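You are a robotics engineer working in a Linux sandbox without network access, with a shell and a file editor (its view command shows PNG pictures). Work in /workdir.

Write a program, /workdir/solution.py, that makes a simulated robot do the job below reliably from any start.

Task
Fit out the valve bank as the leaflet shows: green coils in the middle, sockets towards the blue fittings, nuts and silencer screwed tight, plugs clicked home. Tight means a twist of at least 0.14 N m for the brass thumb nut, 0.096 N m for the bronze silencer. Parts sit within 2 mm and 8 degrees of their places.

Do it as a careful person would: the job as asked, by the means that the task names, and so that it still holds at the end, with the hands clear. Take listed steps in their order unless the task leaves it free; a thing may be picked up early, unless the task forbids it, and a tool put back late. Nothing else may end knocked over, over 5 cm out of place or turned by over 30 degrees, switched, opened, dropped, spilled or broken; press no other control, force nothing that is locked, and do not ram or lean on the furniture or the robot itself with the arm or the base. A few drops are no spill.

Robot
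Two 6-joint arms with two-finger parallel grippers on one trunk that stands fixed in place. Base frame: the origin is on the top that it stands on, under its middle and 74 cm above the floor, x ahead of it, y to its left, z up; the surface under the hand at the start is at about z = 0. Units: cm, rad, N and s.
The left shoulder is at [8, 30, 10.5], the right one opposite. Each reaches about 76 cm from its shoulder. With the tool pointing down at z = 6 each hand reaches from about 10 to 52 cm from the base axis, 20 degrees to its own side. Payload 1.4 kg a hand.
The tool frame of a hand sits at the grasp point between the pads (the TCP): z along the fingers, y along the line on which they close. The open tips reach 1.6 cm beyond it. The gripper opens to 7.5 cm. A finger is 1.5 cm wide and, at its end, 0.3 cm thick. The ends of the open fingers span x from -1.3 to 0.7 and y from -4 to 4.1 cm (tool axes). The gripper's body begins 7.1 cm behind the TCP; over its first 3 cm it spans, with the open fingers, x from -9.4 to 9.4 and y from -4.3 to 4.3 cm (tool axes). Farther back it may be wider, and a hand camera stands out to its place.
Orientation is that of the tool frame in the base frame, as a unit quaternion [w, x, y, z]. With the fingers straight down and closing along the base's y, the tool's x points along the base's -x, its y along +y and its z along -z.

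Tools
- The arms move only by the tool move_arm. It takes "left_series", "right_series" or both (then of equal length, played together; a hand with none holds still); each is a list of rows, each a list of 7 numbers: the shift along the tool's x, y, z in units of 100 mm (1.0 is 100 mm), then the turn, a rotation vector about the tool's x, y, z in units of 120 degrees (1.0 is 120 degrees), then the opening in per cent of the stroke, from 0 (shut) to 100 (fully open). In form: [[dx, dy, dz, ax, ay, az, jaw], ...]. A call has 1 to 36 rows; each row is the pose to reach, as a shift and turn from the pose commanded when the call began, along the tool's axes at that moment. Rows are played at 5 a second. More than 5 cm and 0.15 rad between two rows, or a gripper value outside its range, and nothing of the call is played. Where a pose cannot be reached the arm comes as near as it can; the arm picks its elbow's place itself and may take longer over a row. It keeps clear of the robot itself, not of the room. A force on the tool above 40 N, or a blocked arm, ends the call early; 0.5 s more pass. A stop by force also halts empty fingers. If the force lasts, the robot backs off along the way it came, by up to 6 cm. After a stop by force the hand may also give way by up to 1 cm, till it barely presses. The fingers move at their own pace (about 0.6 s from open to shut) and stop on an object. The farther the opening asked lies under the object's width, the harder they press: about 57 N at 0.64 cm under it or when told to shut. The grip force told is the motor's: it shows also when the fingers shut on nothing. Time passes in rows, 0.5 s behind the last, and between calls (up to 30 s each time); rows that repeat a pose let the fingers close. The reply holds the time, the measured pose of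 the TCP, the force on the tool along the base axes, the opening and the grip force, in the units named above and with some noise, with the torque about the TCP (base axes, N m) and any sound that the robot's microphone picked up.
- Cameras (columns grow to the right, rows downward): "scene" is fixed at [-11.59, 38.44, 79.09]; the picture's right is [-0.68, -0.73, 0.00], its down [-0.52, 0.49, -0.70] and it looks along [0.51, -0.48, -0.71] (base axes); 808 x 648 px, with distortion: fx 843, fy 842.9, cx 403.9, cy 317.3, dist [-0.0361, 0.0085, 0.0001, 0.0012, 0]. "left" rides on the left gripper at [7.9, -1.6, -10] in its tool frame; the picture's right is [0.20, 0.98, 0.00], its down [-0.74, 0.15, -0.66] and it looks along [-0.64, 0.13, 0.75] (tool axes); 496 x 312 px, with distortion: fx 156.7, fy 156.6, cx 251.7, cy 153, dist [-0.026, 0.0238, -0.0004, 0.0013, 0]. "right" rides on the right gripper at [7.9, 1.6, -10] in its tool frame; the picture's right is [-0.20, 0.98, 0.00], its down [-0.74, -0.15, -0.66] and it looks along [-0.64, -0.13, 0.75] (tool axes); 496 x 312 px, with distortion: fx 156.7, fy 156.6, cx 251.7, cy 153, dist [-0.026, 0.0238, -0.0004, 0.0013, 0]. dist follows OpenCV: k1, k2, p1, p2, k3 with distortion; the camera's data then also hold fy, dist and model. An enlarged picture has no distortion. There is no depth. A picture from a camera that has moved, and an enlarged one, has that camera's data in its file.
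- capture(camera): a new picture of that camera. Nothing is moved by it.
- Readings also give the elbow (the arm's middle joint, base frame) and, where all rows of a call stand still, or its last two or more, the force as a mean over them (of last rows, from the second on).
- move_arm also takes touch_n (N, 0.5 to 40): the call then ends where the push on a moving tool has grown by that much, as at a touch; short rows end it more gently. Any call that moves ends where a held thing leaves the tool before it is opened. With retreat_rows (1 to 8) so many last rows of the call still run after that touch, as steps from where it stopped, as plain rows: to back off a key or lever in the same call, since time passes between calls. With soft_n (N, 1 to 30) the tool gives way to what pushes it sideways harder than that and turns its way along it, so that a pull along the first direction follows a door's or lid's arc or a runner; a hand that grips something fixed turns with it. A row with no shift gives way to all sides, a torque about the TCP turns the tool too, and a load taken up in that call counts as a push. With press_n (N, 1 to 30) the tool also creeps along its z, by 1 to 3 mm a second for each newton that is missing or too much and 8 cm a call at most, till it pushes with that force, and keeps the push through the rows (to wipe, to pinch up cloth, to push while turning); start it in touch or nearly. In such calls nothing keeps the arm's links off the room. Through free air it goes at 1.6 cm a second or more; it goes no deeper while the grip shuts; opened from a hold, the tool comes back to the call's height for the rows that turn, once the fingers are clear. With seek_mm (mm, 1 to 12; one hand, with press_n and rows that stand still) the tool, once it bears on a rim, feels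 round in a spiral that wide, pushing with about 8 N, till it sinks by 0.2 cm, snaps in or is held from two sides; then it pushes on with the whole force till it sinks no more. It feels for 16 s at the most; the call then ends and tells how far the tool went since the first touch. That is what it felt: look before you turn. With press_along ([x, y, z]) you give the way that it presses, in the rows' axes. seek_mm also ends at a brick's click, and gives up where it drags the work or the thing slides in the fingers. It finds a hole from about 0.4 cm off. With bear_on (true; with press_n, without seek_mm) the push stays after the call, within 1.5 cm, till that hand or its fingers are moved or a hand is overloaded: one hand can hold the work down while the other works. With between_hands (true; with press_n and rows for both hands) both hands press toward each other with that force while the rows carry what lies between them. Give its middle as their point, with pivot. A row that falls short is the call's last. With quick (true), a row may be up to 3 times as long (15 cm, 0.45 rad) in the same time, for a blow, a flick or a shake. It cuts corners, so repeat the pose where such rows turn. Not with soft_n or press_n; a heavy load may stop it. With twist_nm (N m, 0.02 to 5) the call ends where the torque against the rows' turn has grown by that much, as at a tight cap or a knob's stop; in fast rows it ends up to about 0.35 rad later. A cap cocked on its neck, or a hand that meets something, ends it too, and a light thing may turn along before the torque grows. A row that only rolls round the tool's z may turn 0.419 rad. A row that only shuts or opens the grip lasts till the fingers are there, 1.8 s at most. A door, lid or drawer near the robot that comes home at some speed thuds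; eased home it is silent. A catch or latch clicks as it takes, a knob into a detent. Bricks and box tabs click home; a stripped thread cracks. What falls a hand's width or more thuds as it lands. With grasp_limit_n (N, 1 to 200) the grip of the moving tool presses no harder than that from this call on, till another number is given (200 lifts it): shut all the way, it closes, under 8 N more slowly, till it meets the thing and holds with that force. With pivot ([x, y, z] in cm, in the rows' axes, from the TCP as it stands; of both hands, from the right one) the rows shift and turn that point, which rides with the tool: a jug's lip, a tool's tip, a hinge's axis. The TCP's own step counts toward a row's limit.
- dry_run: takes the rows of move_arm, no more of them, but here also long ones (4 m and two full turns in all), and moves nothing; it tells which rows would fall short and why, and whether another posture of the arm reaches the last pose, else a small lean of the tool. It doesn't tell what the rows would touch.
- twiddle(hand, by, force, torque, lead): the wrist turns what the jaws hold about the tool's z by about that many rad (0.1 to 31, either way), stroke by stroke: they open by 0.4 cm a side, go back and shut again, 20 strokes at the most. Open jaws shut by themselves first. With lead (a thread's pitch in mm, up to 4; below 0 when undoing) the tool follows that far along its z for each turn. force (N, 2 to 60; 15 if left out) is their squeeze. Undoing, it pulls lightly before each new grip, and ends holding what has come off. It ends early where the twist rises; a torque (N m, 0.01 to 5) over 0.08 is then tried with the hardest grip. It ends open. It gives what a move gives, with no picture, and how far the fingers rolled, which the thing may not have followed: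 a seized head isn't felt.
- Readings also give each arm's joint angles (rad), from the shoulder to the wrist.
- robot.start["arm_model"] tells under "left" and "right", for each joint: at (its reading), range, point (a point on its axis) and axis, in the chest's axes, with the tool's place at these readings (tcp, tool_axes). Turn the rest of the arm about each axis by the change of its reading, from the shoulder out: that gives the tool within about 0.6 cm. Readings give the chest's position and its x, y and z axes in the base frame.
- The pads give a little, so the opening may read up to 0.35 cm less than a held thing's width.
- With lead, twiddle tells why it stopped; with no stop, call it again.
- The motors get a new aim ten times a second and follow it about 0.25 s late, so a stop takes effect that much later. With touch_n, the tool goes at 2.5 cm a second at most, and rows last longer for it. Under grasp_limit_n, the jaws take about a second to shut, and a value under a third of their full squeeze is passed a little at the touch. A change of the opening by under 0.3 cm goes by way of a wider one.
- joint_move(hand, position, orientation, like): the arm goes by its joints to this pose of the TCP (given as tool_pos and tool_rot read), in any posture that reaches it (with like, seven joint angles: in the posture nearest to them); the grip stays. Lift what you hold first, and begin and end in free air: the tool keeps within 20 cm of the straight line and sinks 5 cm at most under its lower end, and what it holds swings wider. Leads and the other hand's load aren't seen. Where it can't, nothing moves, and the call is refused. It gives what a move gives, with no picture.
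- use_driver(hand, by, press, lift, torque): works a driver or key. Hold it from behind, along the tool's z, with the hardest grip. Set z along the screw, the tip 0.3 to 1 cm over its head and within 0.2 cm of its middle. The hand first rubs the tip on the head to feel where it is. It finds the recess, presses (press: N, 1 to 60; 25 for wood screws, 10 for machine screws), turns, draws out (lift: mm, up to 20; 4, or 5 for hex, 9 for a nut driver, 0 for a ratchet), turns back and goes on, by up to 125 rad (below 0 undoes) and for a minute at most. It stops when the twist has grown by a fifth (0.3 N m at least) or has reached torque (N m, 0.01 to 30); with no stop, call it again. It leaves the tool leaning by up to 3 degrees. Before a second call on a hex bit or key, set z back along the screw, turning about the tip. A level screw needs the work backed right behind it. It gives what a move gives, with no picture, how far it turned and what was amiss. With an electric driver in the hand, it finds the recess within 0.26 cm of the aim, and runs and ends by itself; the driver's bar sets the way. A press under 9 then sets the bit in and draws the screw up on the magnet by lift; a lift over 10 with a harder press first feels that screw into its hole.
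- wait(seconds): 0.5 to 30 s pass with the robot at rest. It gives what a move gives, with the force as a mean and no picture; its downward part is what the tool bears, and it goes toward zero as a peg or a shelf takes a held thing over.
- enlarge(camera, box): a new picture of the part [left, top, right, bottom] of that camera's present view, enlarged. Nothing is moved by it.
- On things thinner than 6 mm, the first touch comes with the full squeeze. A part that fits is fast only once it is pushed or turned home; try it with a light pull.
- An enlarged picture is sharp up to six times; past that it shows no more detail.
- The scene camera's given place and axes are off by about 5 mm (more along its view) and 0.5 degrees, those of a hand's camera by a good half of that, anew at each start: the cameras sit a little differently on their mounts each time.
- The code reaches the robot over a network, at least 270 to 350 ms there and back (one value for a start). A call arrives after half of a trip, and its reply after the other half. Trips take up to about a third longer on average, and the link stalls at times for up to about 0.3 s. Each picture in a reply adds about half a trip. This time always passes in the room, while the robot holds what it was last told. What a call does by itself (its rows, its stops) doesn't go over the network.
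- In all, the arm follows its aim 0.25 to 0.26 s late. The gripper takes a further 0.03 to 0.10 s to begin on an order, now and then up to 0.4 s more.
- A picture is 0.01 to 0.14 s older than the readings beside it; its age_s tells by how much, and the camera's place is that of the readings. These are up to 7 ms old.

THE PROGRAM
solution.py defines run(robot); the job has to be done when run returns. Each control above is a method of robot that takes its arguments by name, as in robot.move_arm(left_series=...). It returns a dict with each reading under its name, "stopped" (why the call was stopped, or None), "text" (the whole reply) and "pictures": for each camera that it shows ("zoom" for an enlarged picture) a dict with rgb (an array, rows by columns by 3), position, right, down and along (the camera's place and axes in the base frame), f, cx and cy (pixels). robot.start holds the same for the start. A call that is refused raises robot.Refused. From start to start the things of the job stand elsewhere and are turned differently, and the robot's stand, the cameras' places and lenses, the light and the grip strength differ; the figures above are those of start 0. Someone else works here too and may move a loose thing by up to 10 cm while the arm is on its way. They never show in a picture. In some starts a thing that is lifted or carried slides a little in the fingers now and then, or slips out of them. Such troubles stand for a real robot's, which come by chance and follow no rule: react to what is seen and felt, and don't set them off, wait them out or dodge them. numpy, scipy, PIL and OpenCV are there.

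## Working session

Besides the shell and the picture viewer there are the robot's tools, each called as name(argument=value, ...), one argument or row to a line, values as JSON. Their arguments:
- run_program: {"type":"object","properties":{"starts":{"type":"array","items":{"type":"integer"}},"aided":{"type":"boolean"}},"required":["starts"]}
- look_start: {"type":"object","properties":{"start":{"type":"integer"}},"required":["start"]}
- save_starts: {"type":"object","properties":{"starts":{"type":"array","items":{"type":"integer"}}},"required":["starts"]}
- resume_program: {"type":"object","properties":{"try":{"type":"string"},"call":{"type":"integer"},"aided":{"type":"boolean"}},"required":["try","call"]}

Start 0 reads:
t: 0.0
left_tool_pos: [39.85, 29.61, 11.32]
left_tool_rot: [-0.007, 0.0, 1.0, -0.003]
left_wrist_force: [-0.2, -1.3, -1.2]
left_ft_torque: [0.01, -0.02, 0.0]
left_gripper_width: 7.5
left_grasp_force: 0.0
left_joint angles: [0.007, 0.447, 0.0, 1.325, 1.384, 1.564, 0.007]
left_elbow: [19.47, 30.03, 34.35]
right_tool_pos: [39.7, -29.65, 12.08]
right_tool_rot: [-0.018, 0.0, 1.0, 0.003]
right_wrist_force: [0.6, -1.1, 0.4]
right_ft_torque: [-0.01, -0.01, -0.03]
right_gripper_width: 7.5
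right_grasp_force: 0.0
right_joint angles: [0.007, 0.464, 0.0, 1.274, 1.438, 1.566, 0.005]
right_elbow: [19.69, -29.97, 33.95]
chest position: [0.02, 0.01, 10.48]
chest axes: [[1.0, 0.0, 0.0], [0.0, 1.0, 0.0], [0.0, 0.0, 1.0]]
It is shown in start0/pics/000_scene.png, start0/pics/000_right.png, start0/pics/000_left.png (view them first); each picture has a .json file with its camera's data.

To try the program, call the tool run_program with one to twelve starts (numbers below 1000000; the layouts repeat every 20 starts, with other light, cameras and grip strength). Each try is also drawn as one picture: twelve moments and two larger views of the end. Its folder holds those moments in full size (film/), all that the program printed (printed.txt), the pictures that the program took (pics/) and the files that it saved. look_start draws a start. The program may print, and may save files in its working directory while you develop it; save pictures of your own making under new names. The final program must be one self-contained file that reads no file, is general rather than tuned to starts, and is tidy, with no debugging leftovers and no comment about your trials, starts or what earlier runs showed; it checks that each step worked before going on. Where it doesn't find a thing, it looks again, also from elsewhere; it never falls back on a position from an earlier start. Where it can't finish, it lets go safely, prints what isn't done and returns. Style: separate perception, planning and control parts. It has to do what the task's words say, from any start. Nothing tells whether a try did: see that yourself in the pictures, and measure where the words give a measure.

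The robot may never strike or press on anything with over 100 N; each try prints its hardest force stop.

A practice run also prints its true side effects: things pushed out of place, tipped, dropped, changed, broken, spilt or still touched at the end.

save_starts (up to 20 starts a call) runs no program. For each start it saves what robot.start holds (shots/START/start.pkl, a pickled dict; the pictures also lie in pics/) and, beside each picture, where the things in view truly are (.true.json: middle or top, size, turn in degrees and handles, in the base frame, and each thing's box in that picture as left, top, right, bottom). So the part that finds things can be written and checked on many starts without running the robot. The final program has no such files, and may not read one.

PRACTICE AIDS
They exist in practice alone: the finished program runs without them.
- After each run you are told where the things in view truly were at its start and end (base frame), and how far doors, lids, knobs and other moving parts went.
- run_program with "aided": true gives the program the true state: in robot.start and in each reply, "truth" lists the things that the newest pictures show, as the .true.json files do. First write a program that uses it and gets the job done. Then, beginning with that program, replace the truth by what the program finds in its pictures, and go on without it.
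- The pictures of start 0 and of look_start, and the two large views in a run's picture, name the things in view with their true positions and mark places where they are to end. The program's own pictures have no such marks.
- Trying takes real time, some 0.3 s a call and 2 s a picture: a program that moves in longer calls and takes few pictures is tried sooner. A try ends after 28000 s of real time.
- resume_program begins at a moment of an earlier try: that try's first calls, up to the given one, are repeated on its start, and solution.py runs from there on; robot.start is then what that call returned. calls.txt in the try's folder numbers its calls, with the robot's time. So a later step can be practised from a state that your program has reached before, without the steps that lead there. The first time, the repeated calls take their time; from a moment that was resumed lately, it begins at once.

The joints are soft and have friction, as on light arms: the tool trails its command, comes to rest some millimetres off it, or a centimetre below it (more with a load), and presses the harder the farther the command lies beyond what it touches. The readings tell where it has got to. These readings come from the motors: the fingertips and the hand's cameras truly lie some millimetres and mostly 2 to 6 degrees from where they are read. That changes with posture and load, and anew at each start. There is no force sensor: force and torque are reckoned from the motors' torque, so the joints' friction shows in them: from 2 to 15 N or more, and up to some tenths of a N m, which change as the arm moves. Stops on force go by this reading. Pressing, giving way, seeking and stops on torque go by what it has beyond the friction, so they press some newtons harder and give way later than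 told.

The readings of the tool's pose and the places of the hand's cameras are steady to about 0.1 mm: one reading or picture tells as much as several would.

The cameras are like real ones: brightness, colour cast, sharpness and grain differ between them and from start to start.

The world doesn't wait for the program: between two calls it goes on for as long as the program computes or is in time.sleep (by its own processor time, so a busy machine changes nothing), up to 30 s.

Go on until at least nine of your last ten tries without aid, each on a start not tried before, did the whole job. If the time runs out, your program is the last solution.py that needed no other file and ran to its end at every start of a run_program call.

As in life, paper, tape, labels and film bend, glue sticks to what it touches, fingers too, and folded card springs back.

```bash
cd /workdir; ls -laR . | head -50; for f in start0/pics/*.json; do echo $f; cat $f; echo; done; nproc; free -g; python3 -V
```

```text
.:
total 16
drwxr-xr-x  4 agent agent 4096 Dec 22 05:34 .
drwxr-xr-x 22 root  root  4096 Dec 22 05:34 ..
drwxr-xr-x  2 agent agent 4096 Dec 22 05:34 pics
drwxr-xr-x  3 agent agent 4096 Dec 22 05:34 start0

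./pics:
total 8
drwxr-xr-x 2 agent agent 4096 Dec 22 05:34 .
drwxr-xr-x 4 agent agent 4096 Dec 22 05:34 ..

./start0:
total 12
drwxr-xr-x 3 agent agent 4096 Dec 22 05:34 .
drwxr-xr-x 4 agent agent 4096 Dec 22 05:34 ..
drwxr-xr-x 2 agent agent 4096 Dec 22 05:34 pics

./start0/pics:
total 1124
drwxr-xr-x 2 agent agent   4096 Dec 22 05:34 .
drwxr-xr-x 3 agent agent   4096 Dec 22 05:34 ..
-rw-r--r-- 1 agent agent    274 Jan  1  1970 000_left.json
-rw-r--r-- 1 agent agent 208784 Jan  1  1970 000_left.png
-rw-r--r-- 1 agent agent    275 Jan  1  1970 000_right.json
-rw-r--r-- 1 agent agent 206878 Jan  1  1970 000_right.png
-rw-r--r-- 1 agent agent    274 Jan  1  1970 000_scene.json
-rw-r--r-- 1 agent agent 711863 Jan  1  1970 000_scene.png
start0/pics/000_left.json
{"position": [32.14, 28.11, 21.47], "right": [-0.2001, 0.9798, -0.0039], "down": [0.7494, 0.1556, 0.6436], "along": [0.6312, 0.1259, -0.7655], "f": 156.7, "cx": 251.7, "cy": 153.0, "fy": 156.6, "dist": [-0.026, 0.0238, -0.0004, 0.0013, 0], "model": "radial", "age_s": 0.023}
start0/pics/000_right.json
{"position": [32.21, -28.09, 22.35], "right": [0.205, 0.9787, -0.0027], "down": [0.7619, -0.1579, 0.6282], "along": [0.6144, -0.1309, -0.7781], "f": 156.7, "cx": 251.7, "cy": 153.0, "fy": 156.6, "dist": [-0.026, 0.0238, -0.0004, 0.0013, 0], "model": "radial", "age_s": 0.044}
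start0/pics/000_scene.json
{"position": [-11.59, 38.44, 79.09], "right": [-0.6811, -0.7322, 0.0], "down": [-0.523, 0.4864, -0.6999], "along": [0.5125, -0.4767, -0.7142], "f": 843.0, "cx": 403.9, "cy": 317.3, "fy": 842.9, "dist": [-0.0361, 0.0085, 0.0001, 0.0012, 0], "model": "radial", "age_s": 0.113}
2
               total        used        free      shared  buff/cache   available
Mem:               3           0           3           0           0           3
Swap:              0           0           0
Python 3.13.15
```

View /workdir/start0/pics/000_scene.png

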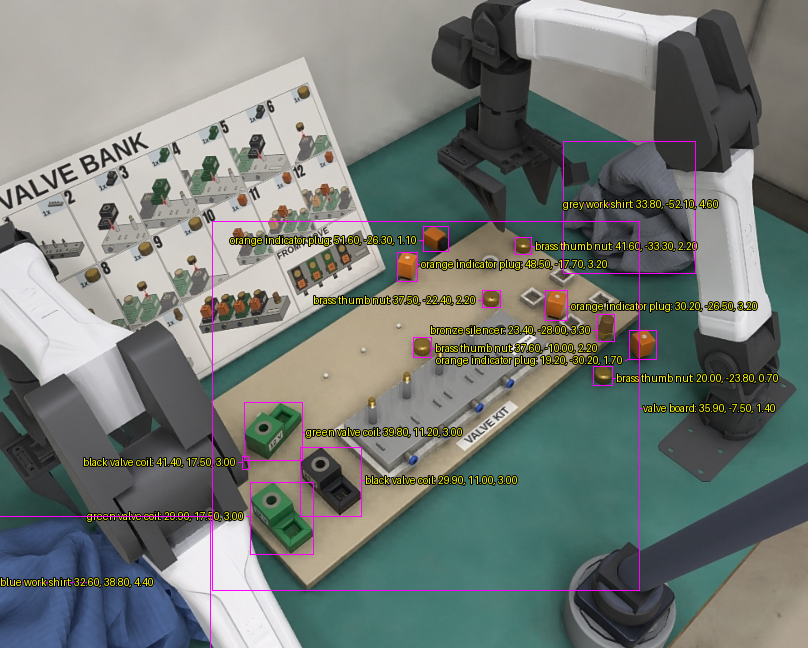

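View /workdir/start0/pics/000_right.png

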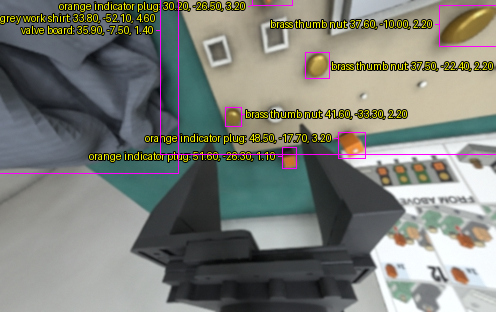

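View /workdir/start0/pics/000_left.png

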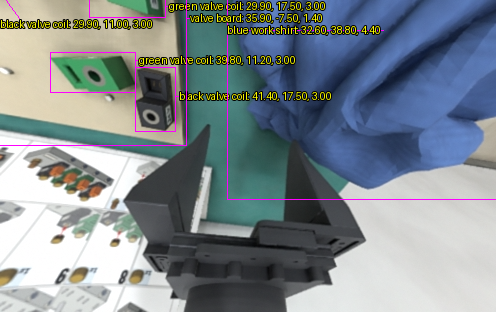

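save_starts(
  starts=[0,1,2,3,4,5,6,7,8,9,10,11,12,13,14,15,16,17,18,19],
)

```text
shots/0: start.pkl, pics/000_scene.true.json, pics/000_right.true.json, pics/000_left.true.json
shots/1: start.pkl, pics/000_scene.true.json, pics/000_right.true.json, pics/000_left.true.json
shots/2: start.pkl, pics/000_scene.true.json, pics/000_right.true.json, pics/000_left.true.json
shots/3: start.pkl, pics/000_scene.true.json, pics/000_right.true.json, pics/000_left.true.json
shots/4: start.pkl, pics/000_scene.true.json, pics/000_right.true.json, pics/000_left.true.json
shots/5: start.pkl, pics/000_scene.true.json, pics/000_right.true.json, pics/000_left.true.json
shots/6: start.pkl, pics/000_scene.true.json, pics/000_right.true.json, pics/000_left.true.json
shots/7: start.pkl, pics/000_scene.true.json, pics/000_right.true.json, pics/000_left.true.json
shots/8: start.pkl, pics/000_scene.true.json, pics/000_right.true.json, pics/000_left.true.json
shots/9: start.pkl, pics/000_scene.true.json, pics/000_right.true.json, pics/000_left.true.json
shots/10: start.pkl, pics/000_scene.true.json, pics/000_right.true.json, pics/000_left.true.json
shots/11: start.pkl, pics/000_scene.true.json, pics/000_right.true.json, pics/000_left.true.json
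shots/12: start.pkl, pics/000_scene.true.json, pics/000_right.true.json, pics/000_left.true.json
shots/13: start.pkl, pics/000_scene.true.json, pics/000_right.true.json, pics/000_left.true.json
shots/14: start.pkl, pics/000_scene.true.json, pics/000_right.true.json, pics/000_left.true.json
shots/15: start.pkl, pics/000_scene.true.json, pics/000_right.true.json, pics/000_left.true.json
shots/16: start.pkl, pics/000_scene.true.json, pics/000_right.true.json, pics/000_left.true.json
shots/17: start.pkl, pics/000_scene.true.json, pics/000_right.true.json, pics/000_left.true.json
shots/18: start.pkl, pics/000_scene.true.json, pics/000_right.true.json, pics/000_left.true.json
shots/19: start.pkl, pics/000_scene.true.json, pics/000_right.true.json, pics/000_left.true.json
```

look_start(
  start=1,
)

```text
t: 0.0
left_tool_pos: [39.51, 29.68, 11.13]
left_tool_rot: [-0.014, 0.0, 1.0, -0.003]
left_wrist_force: [0.4, 0.5, 0.8]
left_ft_torque: [0.0, 0.0, -0.03]
left_gripper_width: 7.51
left_grasp_force: 0.0
left_joint angles: [0.007, 0.447, 0.0, 1.337, 1.388, 1.566, 0.007]
left_elbow: [19.44, 29.87, 34.55]
right_tool_pos: [40.01, -29.56, 11.69]
right_tool_rot: [-0.012, 0.0, 1.0, 0.006]
right_wrist_force: [-0.8, 0.0, -0.8]
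right_ft_torque: [0.03, -0.03, 0.04]
right_gripper_width: 7.49
right_grasp_force: 0.0
right_joint angles: [0.007, 0.464, 0.0, 1.288, 1.414, 1.559, 0.007]
right_elbow: [19.85, -29.77, 34.18]
chest position: [-0.01, 0.01, 10.51]
chest axes: [[1.0, 0.0, 0.0], [0.0, 1.0, 0.0], [0.0, 0.0, 1.0]]
pictures: runs/002_start1/pics/000_scene.png, runs/002_start1/pics/000_right.png, runs/002_start1/pics/000_left.png
```

```bash
cd /workdir; ls shots/0 shots/0/pics; cat shots/0/pics/000_scene.true.json; echo; python3 -c "
import pickle
d=pickle.load(open('shots/0/start.pkl','rb'))
for k,v in d.items():
    if k=='pictures':
        for c,p in v.items(): print(c,{a:(b if a!='rgb' else b.shape) for a,b in p.items()})
    else: print(k,repr(v))
"; pip list 2>/dev/null
```

```text
shots/0:
pics
start.pkl

shots/0/pics:
000_left.json
000_left.png
000_left.true.json
000_right.json
000_right.png
000_right.true.json
000_scene.json
000_scene.png
000_scene.true.json
{"time_s": 0.0, "things": [{"name": "black valve coil", "centre": [29.9, 11.0, 3.0], "size": [3.0, 6.4, 3.0], "yaw": -90.0, "tilt": 0, "foot_top_z": [1.5, 4.5], "box": [300, 447, 361, 516]}, {"name": "green valve coil", "centre": [29.9, 17.5, 3.0], "size": [3.0, 6.4, 3.0], "yaw": -90.0, "tilt": 0, "foot_top_z": [1.5, 4.5], "box": [250, 482, 313, 554]}, {"name": "green valve coil", "centre": [39.8, 11.2, 3.0], "size": [3.0, 6.4, 3.0], "yaw": 15.0, "tilt": 0, "foot_top_z": [1.5, 4.5], "box": [244, 402, 302, 460]}, {"name": "black valve coil", "centre": [41.4, 17.5, 3.0], "size": [3.0, 6.4, 3.0], "yaw": -90.0, "tilt": 0, "foot_top_z": [1.5, 4.5], "box": [242, 456, 248, 469]}, {"name": "brass thumb nut", "centre": [37.6, -10.0, 2.2], "size": [2.2, 2.2, 1.4], "yaw": 94.0, "tilt": 0, "foot_top_z": [1.5, 2.9], "box": [413, 337, 431, 357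]}, {"name": "brass thumb nut", "centre": [20.0, -23.8, 0.7], "size": [2.2, 2.2, 1.4], "yaw": 127.0, "tilt": 0, "foot_top_z": [0.0, 1.4], "box": [593, 366, 612, 385]}, {"name": "brass thumb nut", "centre": [37.5, -22.4, 2.2], "size": [2.2, 2.2, 1.4], "yaw": 103.0, "tilt": 0, "foot_top_z": [1.5, 2.9], "box": [482, 290, 500, 307]}, {"name": "brass thumb nut", "centre": [41.6, -33.3, 2.2], "size": [2.2, 2.2, 1.4], "yaw": 53.0, "tilt": 0, "foot_top_z": [1.5, 2.9], "box": [515, 237, 531, 254]}, {"name": "orange indicator plug", "centre": [30.2, -26.5, 3.2], "size": [2.1, 2.1, 3.4], "yaw": 116.0, "tilt": 0, "foot_top_z": [1.5, 4.9], "box": [545, 290, 567, 320]}, {"name": "orange indicator plug", "centre": [48.5, -17.7, 3.2], "size": [2.1, 2.1, 3.4], "yaw": 26.0, "tilt": 0, "foot_top_z": [1.5, 4.9], "box": [397, 252, 417, 281]}, {"name": "orange indicator plug", "centre": [51.6, -26.3, 1.1], "size": [2.1, 2.1, 3.4], "yaw": -30.0, "tilt": 90, "foot_top_z": [0.0, 2.1], "box": [423, 226, 448, 251]}, {"name": "orange indicator plug", "centre": [19.2, -30.2, 1.7], "size": [2.1, 2.1, 3.4], "yaw": 159.0, "tilt": 0, "foot_top_z": [0.0, 3.4], "box": [629, 330, 656, 359]}, {"name": "bronze silencer", "centre": [23.4, -28.0, 3.3], "size": [1.8, 2.1, 3.6], "yaw": 152.0, "tilt": 0, "foot_top_z": [1.5, 5.1], "box": [597, 314, 614, 341]}, {"name": "blue work shirt", "centre": [32.6, 38.8, 4.4], "corners": [[23.7, 45.9, 0.3], [25.9, 24.4, 0.7], [43.4, 31.7, 1.0], [38.9, 46.3, 6.2]], "top_z": 14.5, "own_corners": [[23.3, 38.0, 0.3], [33.6, 40.5, 0.2], [24.5, 26.4, 1.2], [25.8, 44.7, 0.1]], "lies_open": 0.12, "neck": [43.4, 35.6, 0.5], "box": [-12, 516, 210, 652]}, {"name": "grey work shirt", "centre": [33.8, -52.1, 4.6], "corners": [[25.1, -60.7, 7.0], [43.2, -62.2, 1.4], [41.8, -42.7, 0.5], [29.2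, -40.4, 0.9]], "top_z": 14.1, "own_corners": [[43.3, -56.3, 0.2], [40.4, -54.5, 0.2], [43.5, -48.2, 3.1], [43.3, -49.4, 0.4]], "lies_open": 0.12, "neck": [28.0, -49.9, 8.0], "box": [563, 141, 695, 273]}, {"name": "valve board", "centre": [35.9, -7.5, 1.4], "size": [55.0, 26.0, 2.7], "yaw": -90.0, "tilt": 0, "foot_top_z": [0.0, 2.7], "box": [212, 221, 639, 590]}]}
stopped None
text 't: 0.0\nleft_tool_pos: [39.85, 29.61, 11.32]\nleft_tool_rot: [-0.007, 0.0, 1.0, -0.003]\nleft_wrist_force: [-0.2, -1.3, -1.2]\nleft_ft_torque: [0.01, -0.02, 0.0]\nleft_gripper_width: 7.5\nleft_grasp_force: 0.0\nleft_joint angles: [0.007, 0.447, 0.0, 1.325, 1.384, 1.564, 0.007]\nleft_elbow: [19.47, 30.03, 34.35]\nright_tool_pos: [39.7, -29.65, 12.08]\nright_tool_rot: [-0.018, 0.0, 1.0, 0.003]\nright_wrist_force: [0.6, -1.1, 0.4]\nright_ft_torque: [-0.01, -0.01, -0.03]\nright_gripper_width: 7.5\nright_grasp_force: 0.0\nright_joint angles: [0.007, 0.464, 0.0, 1.274, 1.438, 1.566, 0.005]\nright_elbow: [19.69, -29.97, 33.95]\nchest position: [0.02, 0.01, 10.48]\nchest axes: [[1.0, 0.0, 0.0], [0.0, 1.0, 0.0], [0.0, 0.0, 1.0]]'
t 0.0
left_tool_pos [39.85, 29.61, 11.32]
left_tool_rot [-0.007, 0.0, 1.0, -0.003]
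left_wrist_force [-0.2, -1.3, -1.2]
left_ft_torque [0.01, -0.02, 0.0]
left_gripper_width 7.5
left_grasp_force 0.0
left_joint angles [0.007, 0.447, 0.0, 1.325, 1.384, 1.564, 0.007]
left_elbow [19.47, 30.03, 34.35]
right_tool_pos [39.7, -29.65, 12.08]
right_tool_rot [-0.018, 0.0, 1.0, 0.003]
right_wrist_force [0.6, -1.1, 0.4]
right_ft_torque [-0.01, -0.01, -0.03]
right_gripper_width 7.5
right_grasp_force 0.0
right_joint angles [0.007, 0.464, 0.0, 1.274, 1.438, 1.566, 0.005]
right_elbow [19.69, -29.97, 33.95]
chest position [0.02, 0.01, 10.48]
chest axes [[1.0, 0.0, 0.0], [0.0, 1.0, 0.0], [0.0, 0.0, 1.0]]
scene {'position': array([-11.59,  38.44,  79.09]), 'right': array([-0.6811, -0.7322,  0.    ]), 'down': array([-0.523 ,  0.4864, -0.6999]), 'along': array([ 0.5125, -0.4767, -0.7142]), 'f': 843.0, 'cx': 403.9, 'cy': 317.3, 'fy': 842.9, 'dist': array([-0.0361,  0.0085,  0.0001,  0.0012,  0.    ]), 'model': 'radial', 'age_s': 0.113, 'rgb': (648, 808, 3)}
right {'position': array([ 32.21, -28.09,  22.35]), 'right': array([ 0.205 ,  0.9787, -0.0027]), 'down': array([ 0.7619, -0.1579,  0.6282]), 'along': array([ 0.6144, -0.1309, -0.7781]), 'f': 156.7, 'cx': 251.7, 'cy': 153.0, 'fy': 156.6, 'dist': array([-0.026 ,  0.0238, -0.0004,  0.0013,  0.    ]), 'model': 'radial', 'age_s': 0.044, 'rgb': (312, 496, 3)}
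left {'position': array([32.14, 28.11, 21.47]), 'right': array([-0.2001,  0.9798, -0.0039]), 'down': array([0.7494, 0.1556, 0.6436]), 'along': array([ 0.6312,  0.1259, -0.7655]), 'f': 156.7, 'cx': 251.7, 'cy': 153.0, 'fy': 156.6, 'dist': array([-0.026 ,  0.0238, -0.0004,  0.0013,  0.    ]), 'model': 'radial', 'age_s': 0.023, 'rgb': (312, 496, 3)}
arm_model {'left': {'at': [0.00716, 0.44715, 0.0, 1.32505, 1.38422, 1.56399, 0.00663], 'range': [[-2.58309, 3.01942], [-1.53589, 2.05949], [0.0, 0.0], [0.03491, 3.05433], [-1.53589, 1.53589], [0.03491, 3.10669], [-2.05949, 2.05949]], 'point': [[6.0, 30.0, -4.09], [8.0, 29.98, 0.0], [8.0, 29.98, 0.0], [19.42, 29.9, 23.81], [44.62, 29.72, 24.79], [48.46, 29.7, 17.33], [44.46, 29.7, 13.86]], 'axis': [[0.0, 0.0, -1.0], [0.0072, 1.0, 0.0], [0.0, 0.0, 0.0], [0.0072, 1.0, 0.0], [0.0072, 1.0, 0.0], [0.9999, -0.0072, -0.0147], [0.0147, 0.0066, 0.9999]], 'slides': [False, False, False, False, False, False, False], 'tcp': [39.87, 29.62, 0.82], 'tool_axes': [[-0.9999, 0.0006, 0.0147], [0.0005, 1.0, -0.0066], [-0.0147, -0.0066, -0.9999]]}, 'right': {'at': [0.00628, 0.46391, 0.0, 1.27461, 1.43867, 1.56486, 0.00611], 'range': [[-2.58309, 3.01942], [-1.53589, 2.05949], [0.0, 0.0], [0.03491, 3.05433], [-1.53589, 1.53589], [0.03491, 3.10669], [-2.05949, 2.05949]], 'point': [[6.0, -30.0, -4.09], [8.0, -29.99, 0.0], [8.0, -29.99, 0.0], [19.81, -29.91, 23.61], [44.97, -29.75, 25.44], [48.65, -29.73, 17.9], [44.58, -29.74, 14.51]], 'axis': [[0.0, 0.0, 1.0], [-0.0062, 1.0, 0.0], [0.0, 0.0, 0.0], [-0.0062, 1.0, 0.0], [-0.0062, 1.0, 0.0], [-0.9993, -0.0062, 0.0358], [-0.0358, 0.0058, -0.9993]], 'slides': [False, False, False, False, False, False, False], 'tcp': [39.71, -29.66, 1.58], 'tool_axes': [[-0.9994, -0.0001, 0.0358], [0.0001, 1.0, 0.0058], [-0.0358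, 0.0058, -0.9993]]}}
```

View /workdir/runs/002_start1/pics/000_scene.png

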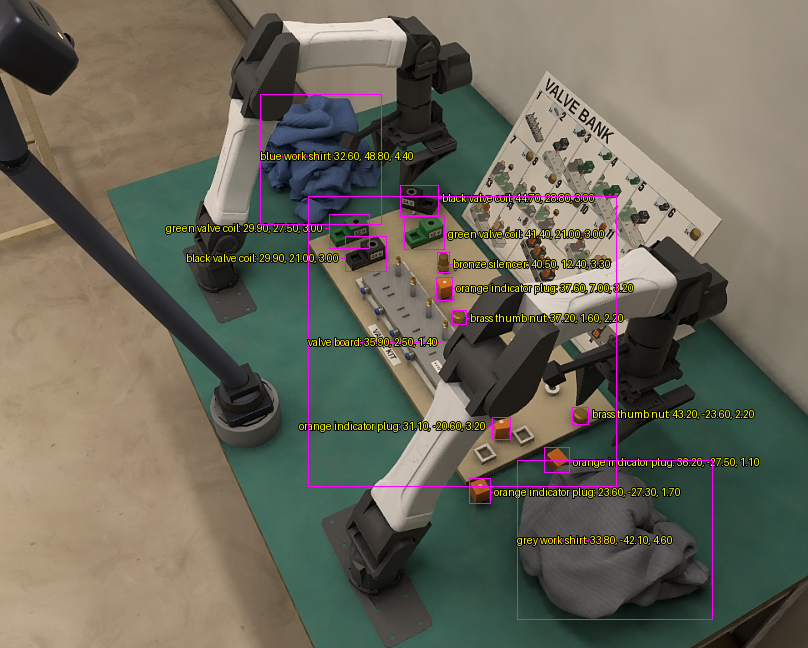

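```bash
cd /workdir; mkdir -p v; cat > mont.py <<'E'
import pickle, numpy as np, cv2
for k in range(5):
    ims=[]
    for s in range(4*k,4*k+4):
        d=pickle.load(open(f'shots/{s}/start.pkl','rb'))
        im=d['pictures']['scene']['rgb'][...,::-1].copy()
        p=d['pictures']['scene']
        print(s,im.shape,p['position'],p['along'],p['f'],d['left_tool_pos'],d['right_tool_pos'], d['pictures']['left']['f'],d['pictures']['left']['rgb'].shape)
        im=cv2.resize(im,(808,648))
        cv2.putText(im,str(s),(10,30),0,1,(0,0,255),2)
        ims.append(im)
    cv2.imwrite(f'v/m{k}.png',np.vstack([np.hstack(ims[:2]),np.hstack(ims[2:])]))
E
python3 mont.py; python3 - <<'E'
import json
for s in range(20):
    th={}
    for c in ('scene','left','right'):
        for t in json.load(open(f'/workdir/shots/{s}/pics/000_{c}.true.json'))['things']:
            th[(t['name'],tuple(t['centre']))]=t
    print('---',s,len(th))
    for k,t in sorted(th.items()):
        print('  ',t['name'][:12],t['centre'],t.get('yaw'),t.get('tilt') or '', end=';')
    print()
E
```

```text
0 (648, 808, 3) [-11.59  38.44  79.09] [ 0.5125 -0.4767 -0.7142] 843.0 [39.85, 29.61, 11.32] [39.7, -29.65, 12.08] 156.7 (312, 496, 3)
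1 (648, 808, 3) [-12.86 -73.72 104.29] [ 0.314   0.5926 -0.7418] 843.0 [39.51, 29.68, 11.13] [40.01, -29.56, 11.69] 156.7 (312, 496, 3)
2 (648, 808, 3) [ -1.06  -2.34 104.57] [ 0.2378  0.0239 -0.971 ] 707.0 [39.61, 29.64, 11.4] [39.67, -29.65, 12.1] 156.7 (312, 496, 3)
3 (648, 808, 3) [-36.45 -89.26 139.05] [ 0.3999  0.5381 -0.742 ] 843.0 [39.9, 29.62, 10.44] [39.89, -29.66, 11.89] 156.7 (312, 496, 3)
4 (648, 808, 3) [  5.01 -17.88  96.73] [ 0.2904  0.3199 -0.9018] 678.9 [39.91, 29.67, 10.87] [39.86, -29.66, 11.9] 156.7 (312, 496, 3)
5 (648, 808, 3) [-17.91 -38.85  85.43] [ 0.4111  0.511  -0.7549] 843.0 [39.7, 29.63, 11.68] [39.48, -29.63, 12.36] 156.7 (312, 496, 3)
6 (648, 808, 3) [-23.4   88.74  86.54] [ 0.4371 -0.6835 -0.5846] 843.0 [39.69, 29.6, 11.23] [39.81, -29.62, 11.9] 156.7 (312, 496, 3)
7 (648, 808, 3) [-13.71  75.32 102.99] [ 0.2935 -0.6032 -0.7416] 843.0 [40.03, 29.62, 10.85] [39.71, -29.89, 12.57] 156.7 (312, 496, 3)
8 (648, 808, 3) [-15.84  -0.89 126.84] [ 0.3934  0.0229 -0.9191] 843.0 [39.24, 29.65, 11.47] [39.85, -29.63, 11.9] 156.7 (312, 496, 3)
9 (648, 808, 3) [-30.08 -55.33 117.82] [ 0.4134  0.4332 -0.8009] 843.0 [39.74, 29.6, 11.49] [39.79, -29.65, 12.11] 156.7 (312, 496, 3)
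10 (648, 808, 3) [-29.57 -65.27 109.46] [ 0.4547  0.458  -0.7639] 843.0 [39.82, 29.68, 10.93] [39.99, -29.63, 11.64] 156.7 (312, 496, 3)
11 (648, 808, 3) [ 1.17 10.02 98.55] [ 0.2739 -0.1396 -0.9516] 727.3 [39.73, 29.62, 11.25] [39.9, -29.61, 11.89] 156.7 (312, 496, 3)
12 (648, 808, 3) [-28.17 -64.34 107.58] [ 0.4158  0.5025 -0.758 ] 843.0 [39.76, 29.63, 11.83] [39.88, -29.6, 11.9] 156.7 (312, 496, 3)
13 (648, 808, 3) [-72.92 -92.63 103.54] [ 0.6062  0.577  -0.5474] 843.0 [39.72, 29.62, 12.09] [39.55, -29.6, 12.16] 156.7 (312, 496, 3)
14 (648, 808, 3) [ 5.46 10.58 94.95] [ 0.2735 -0.0947 -0.9572] 694.9 [39.99, 29.64, 10.24] [39.93, -29.67, 11.87] 156.7 (312, 496, 3)
15 (648, 808, 3) [-17.72 -44.25  71.14] [ 0.4628  0.6007 -0.652 ] 774.3 [39.8, 29.65, 11.28] [39.87, -29.66, 11.95] 156.7 (312, 496, 3)
16 (648, 808, 3) [-12.39 -31.12  86.6 ] [ 0.3667  0.4256 -0.8273] 800.2 [39.84, 29.65, 10.94] [39.99, -29.63, 11.64] 156.7 (312, 496, 3)
17 (648, 808, 3) [ 3.34 15.84 95.93] [ 0.2692 -0.1962 -0.9429] 632.2 [39.24, 29.61, 11.47] [39.71, -29.66, 12.05] 156.7 (312, 496, 3)
18 (648, 808, 3) [12.02  8.69 99.84] [ 0.1298 -0.0931 -0.9872] 679.7 [39.72, 29.69, 11.24] [39.92, -29.67, 11.89] 156.7 (312, 496, 3)
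19 (648, 808, 3) [ 12.82  -2.58 103.42] [ 0.1233  0.0327 -0.9918] 655.9 [39.65, 29.61, 11.23] [39.84, -29.67, 11.88] 156.7 (312, 496, 3)
--- 0 16
   black valve  [29.9, 11.0, 3.0] -90.0 ;   black valve  [41.4, 17.5, 3.0] -90.0 ;   blue work sh [32.6, 38.8, 4.4] None ;   brass thumb  [20.0, -23.8, 0.7] 127.0 ;   brass thumb  [37.5, -22.4, 2.2] 103.0 ;   brass thumb  [37.6, -10.0, 2.2] 94.0 ;   brass thumb  [41.6, -33.3, 2.2] 53.0 ;   bronze silen [23.4, -28.0, 3.3] 152.0 ;   green valve  [29.9, 17.5, 3.0] -90.0 ;   green valve  [39.8, 11.2, 3.0] 15.0 ;   grey work sh [33.8, -52.1, 4.6] None ;   orange indic [19.2, -30.2, 1.7] 159.0 ;   orange indic [30.2, -26.5, 3.2] 116.0 ;   orange indic [48.5, -17.7, 3.2] 26.0 ;   orange indic [51.6, -26.3, 1.1] -30.0 90;   valve board [35.9, -7.5, 1.4] -90.0 ;
--- 1 16
   black valve  [29.9, 21.0, 3.0] -90.0 ;   black valve  [44.7, 28.8, 3.0] 39.0 ;   blue work sh [32.6, 48.8, 4.4] None ;   brass thumb  [37.2, 1.6, 2.2] 10.0 ;   brass thumb  [39.2, -8.8, 2.2] 37.0 ;   brass thumb  [43.2, -23.6, 2.2] 149.0 ;   brass thumb  [47.3, -2.3, 2.2] -57.0 ;   bronze silen [40.5, 12.4, 3.3] -162.0 ;   green valve  [29.9, 27.5, 3.0] -90.0 ;   green valve  [41.4, 21.0, 3.0] -90.0 ;   grey work sh [33.8, -42.1, 4.6] None ;   orange indic [23.6, -27.3, 1.7] 85.0 ;   orange indic [31.1, -20.6, 3.2] -109.0 ;   orange indic [36.2, -27.5, 1.1] -88.0 90;   orange indic [37.6, 7.0, 3.2] 171.0 ;   valve board [35.9, 2.5, 1.4] -90.0 ;
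--- 2 16
   black valve  [24.9, 16.0, 3.0] -90.0 ;   black valve  [43.4, 28.6, 1.5] 71.0 90;   blue work sh [27.6, 43.8, 4.4] None ;   brass thumb  [32.6, 22.2, 2.2] 140.0 ;   brass thumb  [35.4, 4.5, 2.2] 117.0 ;   brass thumb  [39.6, -16.6, 2.2] -141.0 ;   brass thumb  [41.3, -9.6, 2.2] 148.0 ;   bronze silen [26.2, -21.0, 3.3] -83.0 ;   green valve  [16.0, 24.2, 1.5] -2.0 ;   green valve  [40.6, 15.9, 3.0] 149.0 ;   grey work sh [28.8, -47.1, 4.6] None ;   orange indic [18.3, -22.0, 3.2] -48.0 ;   orange indic [19.6, -33.8, 1.1] -175.0 90;   orange indic [36.1, -27.2, 3.2] 121.0 ;   orange indic [42.8, -28.0, 3.2] 170.0 ;   valve leafle [56.8, -6.9, 13.3] -89.0 ;
--- 3 16
   black valve  [29.9, 21.0, 3.0] -90.0 ;   black valve  [41.4, 27.5, 3.0] -90.0 ;   blue work sh [32.6, 48.8, 4.4] None ;   brass thumb  [38.7, -22.9, 2.2] -115.0 ;   brass thumb  [40.8, 12.7, 2.2] -71.0 ;   brass thumb  [43.0, 4.2, 2.2] -132.0 ;   brass thumb  [50.2, -17.2, 0.7] 110.0 ;   bronze silen [20.0, -14.1, 1.8] -5.0 ;   green valve  [25.4, 29.2, 3.0] 144.0 ;   green valve  [41.4, 21.0, 3.0] -90.0 ;   grey work sh [33.8, -42.1, 4.6] None ;   orange indic [24.1, -27.7, 1.7] 6.0 ;   orange indic [30.8, -23.3, 3.2] -170.0 ;   orange indic [47.5, -28.9, 1.1] 6.0 90;   orange indic [47.6, -5.8, 3.2] -168.0 ;   valve leafle [62.2, 15.0, 13.3] -89.0 ;
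--- 4 16
   black valve  [29.9, 31.0, 3.0] -90.0 ;   black valve  [41.0, 39.0, 3.0] -15.0 ;   brass thumb  [20.5, -17.7, 0.7] 159.0 ;   brass thumb  [38.4, 18.7, 2.2] -60.0 ;   brass thumb  [39.1, 7.6, 2.2] -133.0 ;   brass thumb  [49.7, 17.6, 1.1] -90.0 90;   bronze silen [37.3, -1.0, 3.3] 64.0 ;   green valve  [27.6, 37.2, 3.0] 150.0 ;   green valve  [41.4, 31.0, 3.0] -90.0 ;   grey work sh [33.8, -32.1, 4.6] None ;   orange indic [34.2, -9.8, 3.2] 72.0 ;   orange indic [43.4, -17.6, 1.1] -7.0 90;   orange indic [46.5, 4.9, 3.2] -128.0 ;   orange indic [48.3, -5.2, 3.2] 36.0 ;   valve board [35.9, 12.5, 1.4] -90.0 ;   valve manifo [29.7, 12.5, 4.8] -90.0 ;
--- 5 16
   black valve  [28.0, 29.6, 3.0] 102.0 ;   black valve  [47.4, 37.6, 3.0] 178.0 ;   brass thumb  [18.2, -5.1, 0.7] 25.0 ;   brass thumb  [38.4, 24.2, 2.2] 95.0 ;   brass thumb  [39.6, 7.1, 2.2] 113.0 ;   brass thumb  [39.9, -4.6, 2.2] -75.0 ;   bronze silen [25.9, -16.2, 1.8] -74.0 ;   green valve  [27.5, 37.5, 3.0] -170.0 ;   green valve  [45.4, 25.0, 3.0] -65.0 ;   grey work sh [33.8, -32.1, 4.6] None ;   orange indic [21.4, -14.5, 1.7] 22.0 ;   orange indic [37.1, -17.8, 1.1] -131.0 90;   orange indic [39.6, -11.2, 3.2] -164.0 ;   orange indic [44.3, -8.7, 3.2] 42.0 4;   valve board [35.9, 12.5, 1.4] -90.0 ;   valve manifo [29.7, 12.5, 4.8] -90.0 ;
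--- 6 16
   black valve  [29.9, 26.0, 3.0] -90.0 ;   black valve  [41.4, 32.5, 3.0] -90.0 ;   brass thumb  [27.1, -8.4, 2.2] 96.0 ;   brass thumb  [37.1, 18.0, 2.2] 87.0 ;   brass thumb  [38.6, -17.9, 2.2] -79.0 ;   brass thumb  [48.6, 32.3, 2.2] 91.0 ;   bronze silen [43.3, -15.8, 3.3] 8.0 ;   green valve  [29.9, 32.5, 3.0] -90.0 ;   green valve  [41.4, 26.0, 3.0] -90.0 ;   grey work sh [33.8, -37.1, 4.6] None ;   orange indic [28.1, -23.9, 1.1] -8.0 90;   orange indic [38.3, 8.6, 3.2] 32.0 ;   orange indic [41.6, -22.2, 1.7] -13.0 ;   orange indic [48.1, -15.1, 3.2] -166.0 ;   valve board [35.9, 7.5, 1.4] -90.0 ;   valve manifo [29.7, 7.5, 4.8] -90.0 ;
--- 7 16
   black valve  [29.9, 21.0, 3.0] -90.0 ;   black valve  [41.4, 27.5, 3.0] -90.0 ;   blue work sh [32.6, 48.8, 4.4] None ;   brass thumb  [21.4, -14.0, 0.7] 147.0 ;   brass thumb  [38.1, -11.3, 2.2] 162.0 ;   brass thumb  [43.3, -21.1, 2.2] 165.0 ;   brass thumb  [47.5, 25.7, 2.2] -43.0 ;   bronze silen [27.6, -16.2, 3.4] 175.0 ;   green valve  [28.0, 28.3, 3.0] -70.0 ;   green valve  [41.4, 21.0, 3.0] -90.0 ;   grey work sh [33.8, -42.1, 4.6] None ;   orange indic [20.5, -18.4, 1.7] 64.0 ;   orange indic [24.1, -27.3, 1.7] 36.0 ;   orange indic [28.6, -28.2, 1.1] 70.0 90;   orange indic [36.0, -26.4, 1.7] 162.0 ;   valve board [35.9, 2.5, 1.4] -90.0 ;
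--- 8 16
   black valve  [29.9, 21.0, 3.0] -90.0 ;   black valve  [41.4, 27.5, 3.0] -90.0 ;   blue work sh [32.6, 48.8, 4.4] None ;   brass thumb  [38.2, 9.8, 2.2] -1.0 ;   brass thumb  [38.7, -5.2, 2.2] -79.0 ;   brass thumb  [46.9, -16.3, 2.2] -101.0 ;   brass thumb  [51.2, -21.2, 0.7] -174.0 ;   bronze silen [45.4, -24.0, 3.3] -87.0 ;   green valve  [29.9, 27.5, 3.0] -90.0 ;   green valve  [41.4, 21.0, 3.0] -90.0 ;   grey work sh [33.8, -42.1, 4.6] None ;   orange indic [23.3, -16.9, 3.2] 7.0 ;   orange indic [38.1, -19.8, 3.2] -105.0 ;   orange indic [40.3, -24.4, 3.2] -136.0 ;   orange indic [48.3, -6.3, 3.2] -158.0 ;   valve board [35.9, 2.5, 1.4] -90.0 ;
--- 9 16
   black valve  [23.0, 19.5, 3.0] -109.0 ;   black valve  [44.1, 24.9, 3.0] 24.0 ;   blue work sh [27.6, 48.8, 4.4] None ;   brass thumb  [36.3, 6.5, 2.2] 71.0 ;   brass thumb  [37.0, -12.1, 2.2] 123.0 ;   brass thumb  [38.6, 0.6, 2.2] 93.0 ;   brass thumb  [44.5, 31.7, 0.7] -81.0 ;   bronze silen [39.9, -20.2, 3.3] -136.0 ;   green valve  [24.9, 27.5, 3.0] -90.0 ;   green valve  [36.4, 21.0, 3.0] -90.0 ;   grey work sh [28.8, -42.1, 4.6] None ;   orange indic [13.2, -22.5, 1.7] -142.0 ;   orange indic [18.6, -15.9, 3.2] -89.0 ;   orange indic [32.0, 9.8, 3.2] -71.0 ;   orange indic [32.9, -7.6, 3.2] -19.0 ;   valve board [30.9, 2.5, 1.4] -90.0 ;
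--- 10 16
   black valve  [29.9, 11.0, 3.0] -90.0 ;   black valve  [41.4, 17.5, 3.0] -90.0 ;   blue work sh [32.5, 38.8, 4.4] None ;   brass thumb  [31.0, -24.8, 2.2] 168.0 ;   brass thumb  [37.3, -3.0, 2.2] 145.0 ;   brass thumb  [37.9, -25.0, 2.2] 9.0 ;   brass thumb  [52.0, 17.2, 0.7] 162.0 ;   bronze silen [48.7, -26.8, 3.3] -30.0 ;   green valve  [26.1, 17.5, 3.0] 104.0 ;   green valve  [45.0, 11.3, 3.0] -173.0 ;   grey work sh [33.8, -52.1, 4.6] None ;   orange indic [22.1, -38.6, 1.1] -34.0 90;   orange indic [33.4, -39.2, 1.3] 97.0 74;   orange indic [41.7, -15.4, 3.2] -24.0 ;   orange indic [44.6, -33.9, 3.2] -73.0 ;   valve board [35.9, -7.5, 1.4] -90.0 ;
--- 11 16
   black valve  [29.9, 21.0, 3.0] -90.0 ;   black valve  [48.1, 28.0, 3.0] -110.0 ;   blue work sh [32.6, 48.8, 4.4] None ;   brass thumb  [19.7, -17.8, 0.7] 88.0 ;   brass thumb  [19.7, -7.8, 0.7] -95.0 ;   brass thumb  [34.0, -27.1, 0.7] 104.0 ;   brass thumb  [40.1, 15.7, 2.2] -22.0 ;   bronze silen [44.7, -3.0, 3.3] 3.0 ;   green valve  [29.9, 27.5, 3.0] -90.0 ;   green valve  [47.3, 10.8, 3.0] -22.0 ;   grey work sh [33.8, -42.1, 4.6] None ;   orange indic [23.6, -17.0, 3.2] 57.0 ;   orange indic [40.2, 4.2, 3.2] 124.0 ;   orange indic [45.1, -12.9, 3.2] 129.0 ;   orange indic [47.7, -27.4, 1.1] 7.0 90;   valve board [35.9, 2.5, 1.4] -90.0 ;
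--- 12 16
   black valve  [24.9, 16.0, 3.0] -90.0 ;   black valve  [36.4, 22.5, 3.0] -90.0 ;   blue work sh [27.6, 43.8, 4.4] None ;   brass thumb  [33.6, -10.8, 2.2] 28.0 ;   brass thumb  [40.9, -5.9, 2.2] 44.0 ;   brass thumb  [43.5, 5.0, 2.2] -151.0 ;   brass thumb  [43.6, -14.6, 2.2] -61.0 ;   bronze silen [33.6, 3.0, 3.3] -7.0 ;   green valve  [21.4, 23.6, 3.0] 92.0 ;   green valve  [41.9, 13.6, 3.0] 173.0 ;   grey work sh [28.8, -47.1, 4.6] None ;   orange indic [15.2, -19.1, 1.1] 1.0 90;   orange indic [16.4, -31.4, 1.7] -107.0 ;   orange indic [34.3, -25.7, 3.2] 30.0 ;   orange indic [45.6, -23.9, 1.7] -3.0 ;   valve board [30.9, -2.5, 1.4] -90.0 ;
--- 13 16
   black valve  [24.9, 21.0, 3.0] -90.0 ;   black valve  [34.2, 27.5, 3.0] -173.0 ;   blue work sh [27.6, 48.8, 4.4] None ;   brass thumb  [33.4, -1.3, 2.2] 57.0 ;   brass thumb  [34.8, -22.9, 2.2] 156.0 ;   brass thumb  [40.9, -5.1, 2.2] 178.0 ;   brass thumb  [41.2, 13.8, 2.2] 34.0 ;   bronze silen [36.2, -27.5, 1.8] 125.0 ;   green valve  [24.9, 27.5, 3.0] -90.0 ;   green valve  [36.4, 21.0, 3.0] -90.0 ;   grey work sh [28.8, -42.1, 4.6] None ;   orange indic [22.1, -27.7, 1.7] -3.0 ;   orange indic [38.4, -1.4, 3.2] -178.0 ;   orange indic [39.2, -27.6, 1.1] -173.0 90;   valve board [30.9, 2.5, 1.4] -90.0 ;   valve manifo [24.7, 2.5, 4.8] -90.0 ;
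--- 14 16
   black valve  [29.9, 21.0, 3.0] -90.0 ;   black valve  [40.1, 27.0, 3.0] -125.0 ;   blue work sh [32.6, 48.8, 4.4] None ;   brass thumb  [40.8, -14.3, 2.2] 105.0 ;   brass thumb  [42.5, -23.5, 2.2] -7.0 ;   brass thumb  [46.3, -16.9, 2.2] -154.0 ;   brass thumb  [48.6, 1.9, 2.2] -28.0 ;   bronze silen [38.1, 8.1, 3.3] -123.0 ;   green valve  [29.9, 27.5, 3.0] -90.0 ;   green valve  [41.4, 21.0, 3.0] -90.0 ;   grey work sh [33.8, -42.1, 4.6] None ;   orange indic [36.0, -18.7, 3.2] 77.0 ;   orange indic [36.7, -14.4, 3.2] 18.0 ;   orange indic [44.3, -3.9, 3.2] 36.0 ;   orange indic [48.3, -8.9, 3.2] 92.0 ;   valve board [35.9, 2.5, 1.4] -90.0 ;
--- 15 16
   black valve  [24.9, 26.0, 3.0] -90.0 ;   black valve  [34.8, 32.3, 3.0] 33.0 ;   brass thumb  [33.3, 1.0, 2.2] -98.0 ;   brass thumb  [35.8, -3.7, 2.2] 87.0 ;   brass thumb  [43.6, -8.4, 2.2] -32.0 ;   brass thumb  [46.0, 1.9, 1.1] 92.0 90;   bronze silen [40.8, -13.3, 3.3] 37.0 ;   green valve  [20.0, 34.0, 3.0] -48.0 ;   green valve  [36.4, 26.0, 3.0] -90.0 ;   grey work sh [28.7, -37.1, 4.6] None ;   orange indic [14.1, -12.5, 1.1] 174.0 90;   orange indic [29.8, -8.0, 3.2] 176.0 ;   orange indic [43.7, -19.8, 3.2] -31.0 ;   valve board [30.9, 7.5, 1.4] -90.0 ;   valve leafle [58.1, 8.4, 13.3] -89.0 ;   valve manifo [24.7, 7.5, 4.8] -90.0 ;
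--- 16 16
   black valve  [24.9, 26.0, 3.0] -90.0 ;   black valve  [36.4, 33.9, 3.0] 140.0 ;   brass thumb  [22.6, -22.2, 0.7] -166.0 ;   brass thumb  [26.2, -9.4, 2.2] 24.0 ;   brass thumb  [35.0, 3.7, 2.2] 70.0 ;   brass thumb  [45.2, -6.4, 1.2] 164.0 43;   bronze silen [17.6, -21.2, 1.8] -97.0 ;   green valve  [24.9, 32.5, 3.0] -90.0 ;   green valve  [36.4, 26.0, 3.0] -90.0 ;   grey work sh [28.8, -37.1, 4.6] None ;   orange indic [21.5, -14.5, 3.2] -54.0 ;   orange indic [33.2, -2.2, 3.2] 92.0 ;   orange indic [38.8, -19.2, 3.2] -146.0 ;   orange indic [41.7, -14.6, 3.2] 38.0 ;   valve board [30.9, 7.5, 1.4] -90.0 ;   valve manifo [24.7, 7.5, 4.8] -90.0 ;
--- 17 16
   black valve  [24.9, 16.0, 3.0] -90.0 ;   black valve  [36.4, 22.5, 3.0] -90.0 ;   blue work sh [27.6, 43.8, 4.4] None ;   brass thumb  [26.1, -23.6, 2.2] -113.0 ;   brass thumb  [32.7, 1.1, 2.2] 140.0 ;   brass thumb  [33.5, -12.9, 2.2] 58.0 ;   brass thumb  [41.0, -25.8, 2.2] 79.0 ;   bronze silen [46.7, -18.9, 0.9] -177.0 94;   green valve  [23.1, 23.7, 3.0] -55.0 ;   green valve  [39.5, 13.3, 3.0] 131.0 ;   grey work sh [28.8, -47.1, 4.6] None ;   orange indic [14.8, -20.1, 1.1] -88.0 90;   orange indic [15.1, -26.4, 1.1] -90.0 90;   orange indic [28.9, -18.0, 3.2] -76.0 ;   orange indic [33.4, -22.1, 3.2] -78.0 ;   valve board [30.9, -2.5, 1.4] -90.0 ;
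--- 18 16
   black valve  [26.0, 19.5, 3.0] -73.0 ;   black valve  [41.4, 27.5, 3.0] -90.0 ;   blue work sh [32.6, 48.8, 4.4] None ;   brass thumb  [33.5, -14.0, 2.2] 177.0 ;   brass thumb  [38.1, -5.4, 2.2] 1.0 ;   brass thumb  [40.5, -15.2, 2.2] -93.0 ;   brass thumb  [46.6, -7.5, 2.2] -54.0 ;   bronze silen [41.6, -20.9, 3.3] 93.0 ;   green valve  [29.9, 27.5, 3.0] -90.0 ;   green valve  [41.4, 21.0, 3.0] -90.0 ;   grey work sh [33.8, -42.1, 4.6] None ;   orange indic [19.1, -16.4, 1.1] 84.0 90;   orange indic [19.7, -26.9, 1.1] -125.0 90;   orange indic [35.1, -19.7, 3.2] 29.0 ;   orange indic [46.6, -22.0, 3.2] -166.0 ;   valve board [35.9, 2.5, 1.4] -90.0 ;
--- 19 16
   black valve  [29.9, 21.0, 3.0] -90.0 ;   black valve  [40.0, 27.4, 3.0] -155.0 ;   blue work sh [32.6, 48.8, 4.4] None ;   brass thumb  [21.1, -12.1, 0.7] 31.0 ;   brass thumb  [37.2, 15.0, 2.2] 107.0 ;   brass thumb  [44.8, -10.9, 2.2] -67.0 ;   brass thumb  [48.8, 28.4, 2.2] 81.0 ;   bronze silen [39.4, -10.5, 3.3] 131.0 ;   green valve  [29.9, 27.5, 3.0] -90.0 ;   green valve  [41.4, 21.0, 3.0] -90.0 ;   grey work sh [33.8, -42.1, 4.6] None ;   orange indic [20.2, -19.1, 1.1] 94.0 90;   orange indic [33.4, -19.8, 3.2] 134.0 ;   orange indic [46.1, -17.1, 3.2] -169.0 ;   orange indic [51.4, -12.0, 1.3] -168.0 69;   valve board [35.9, 2.5, 1.4] -90.0 ;
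```

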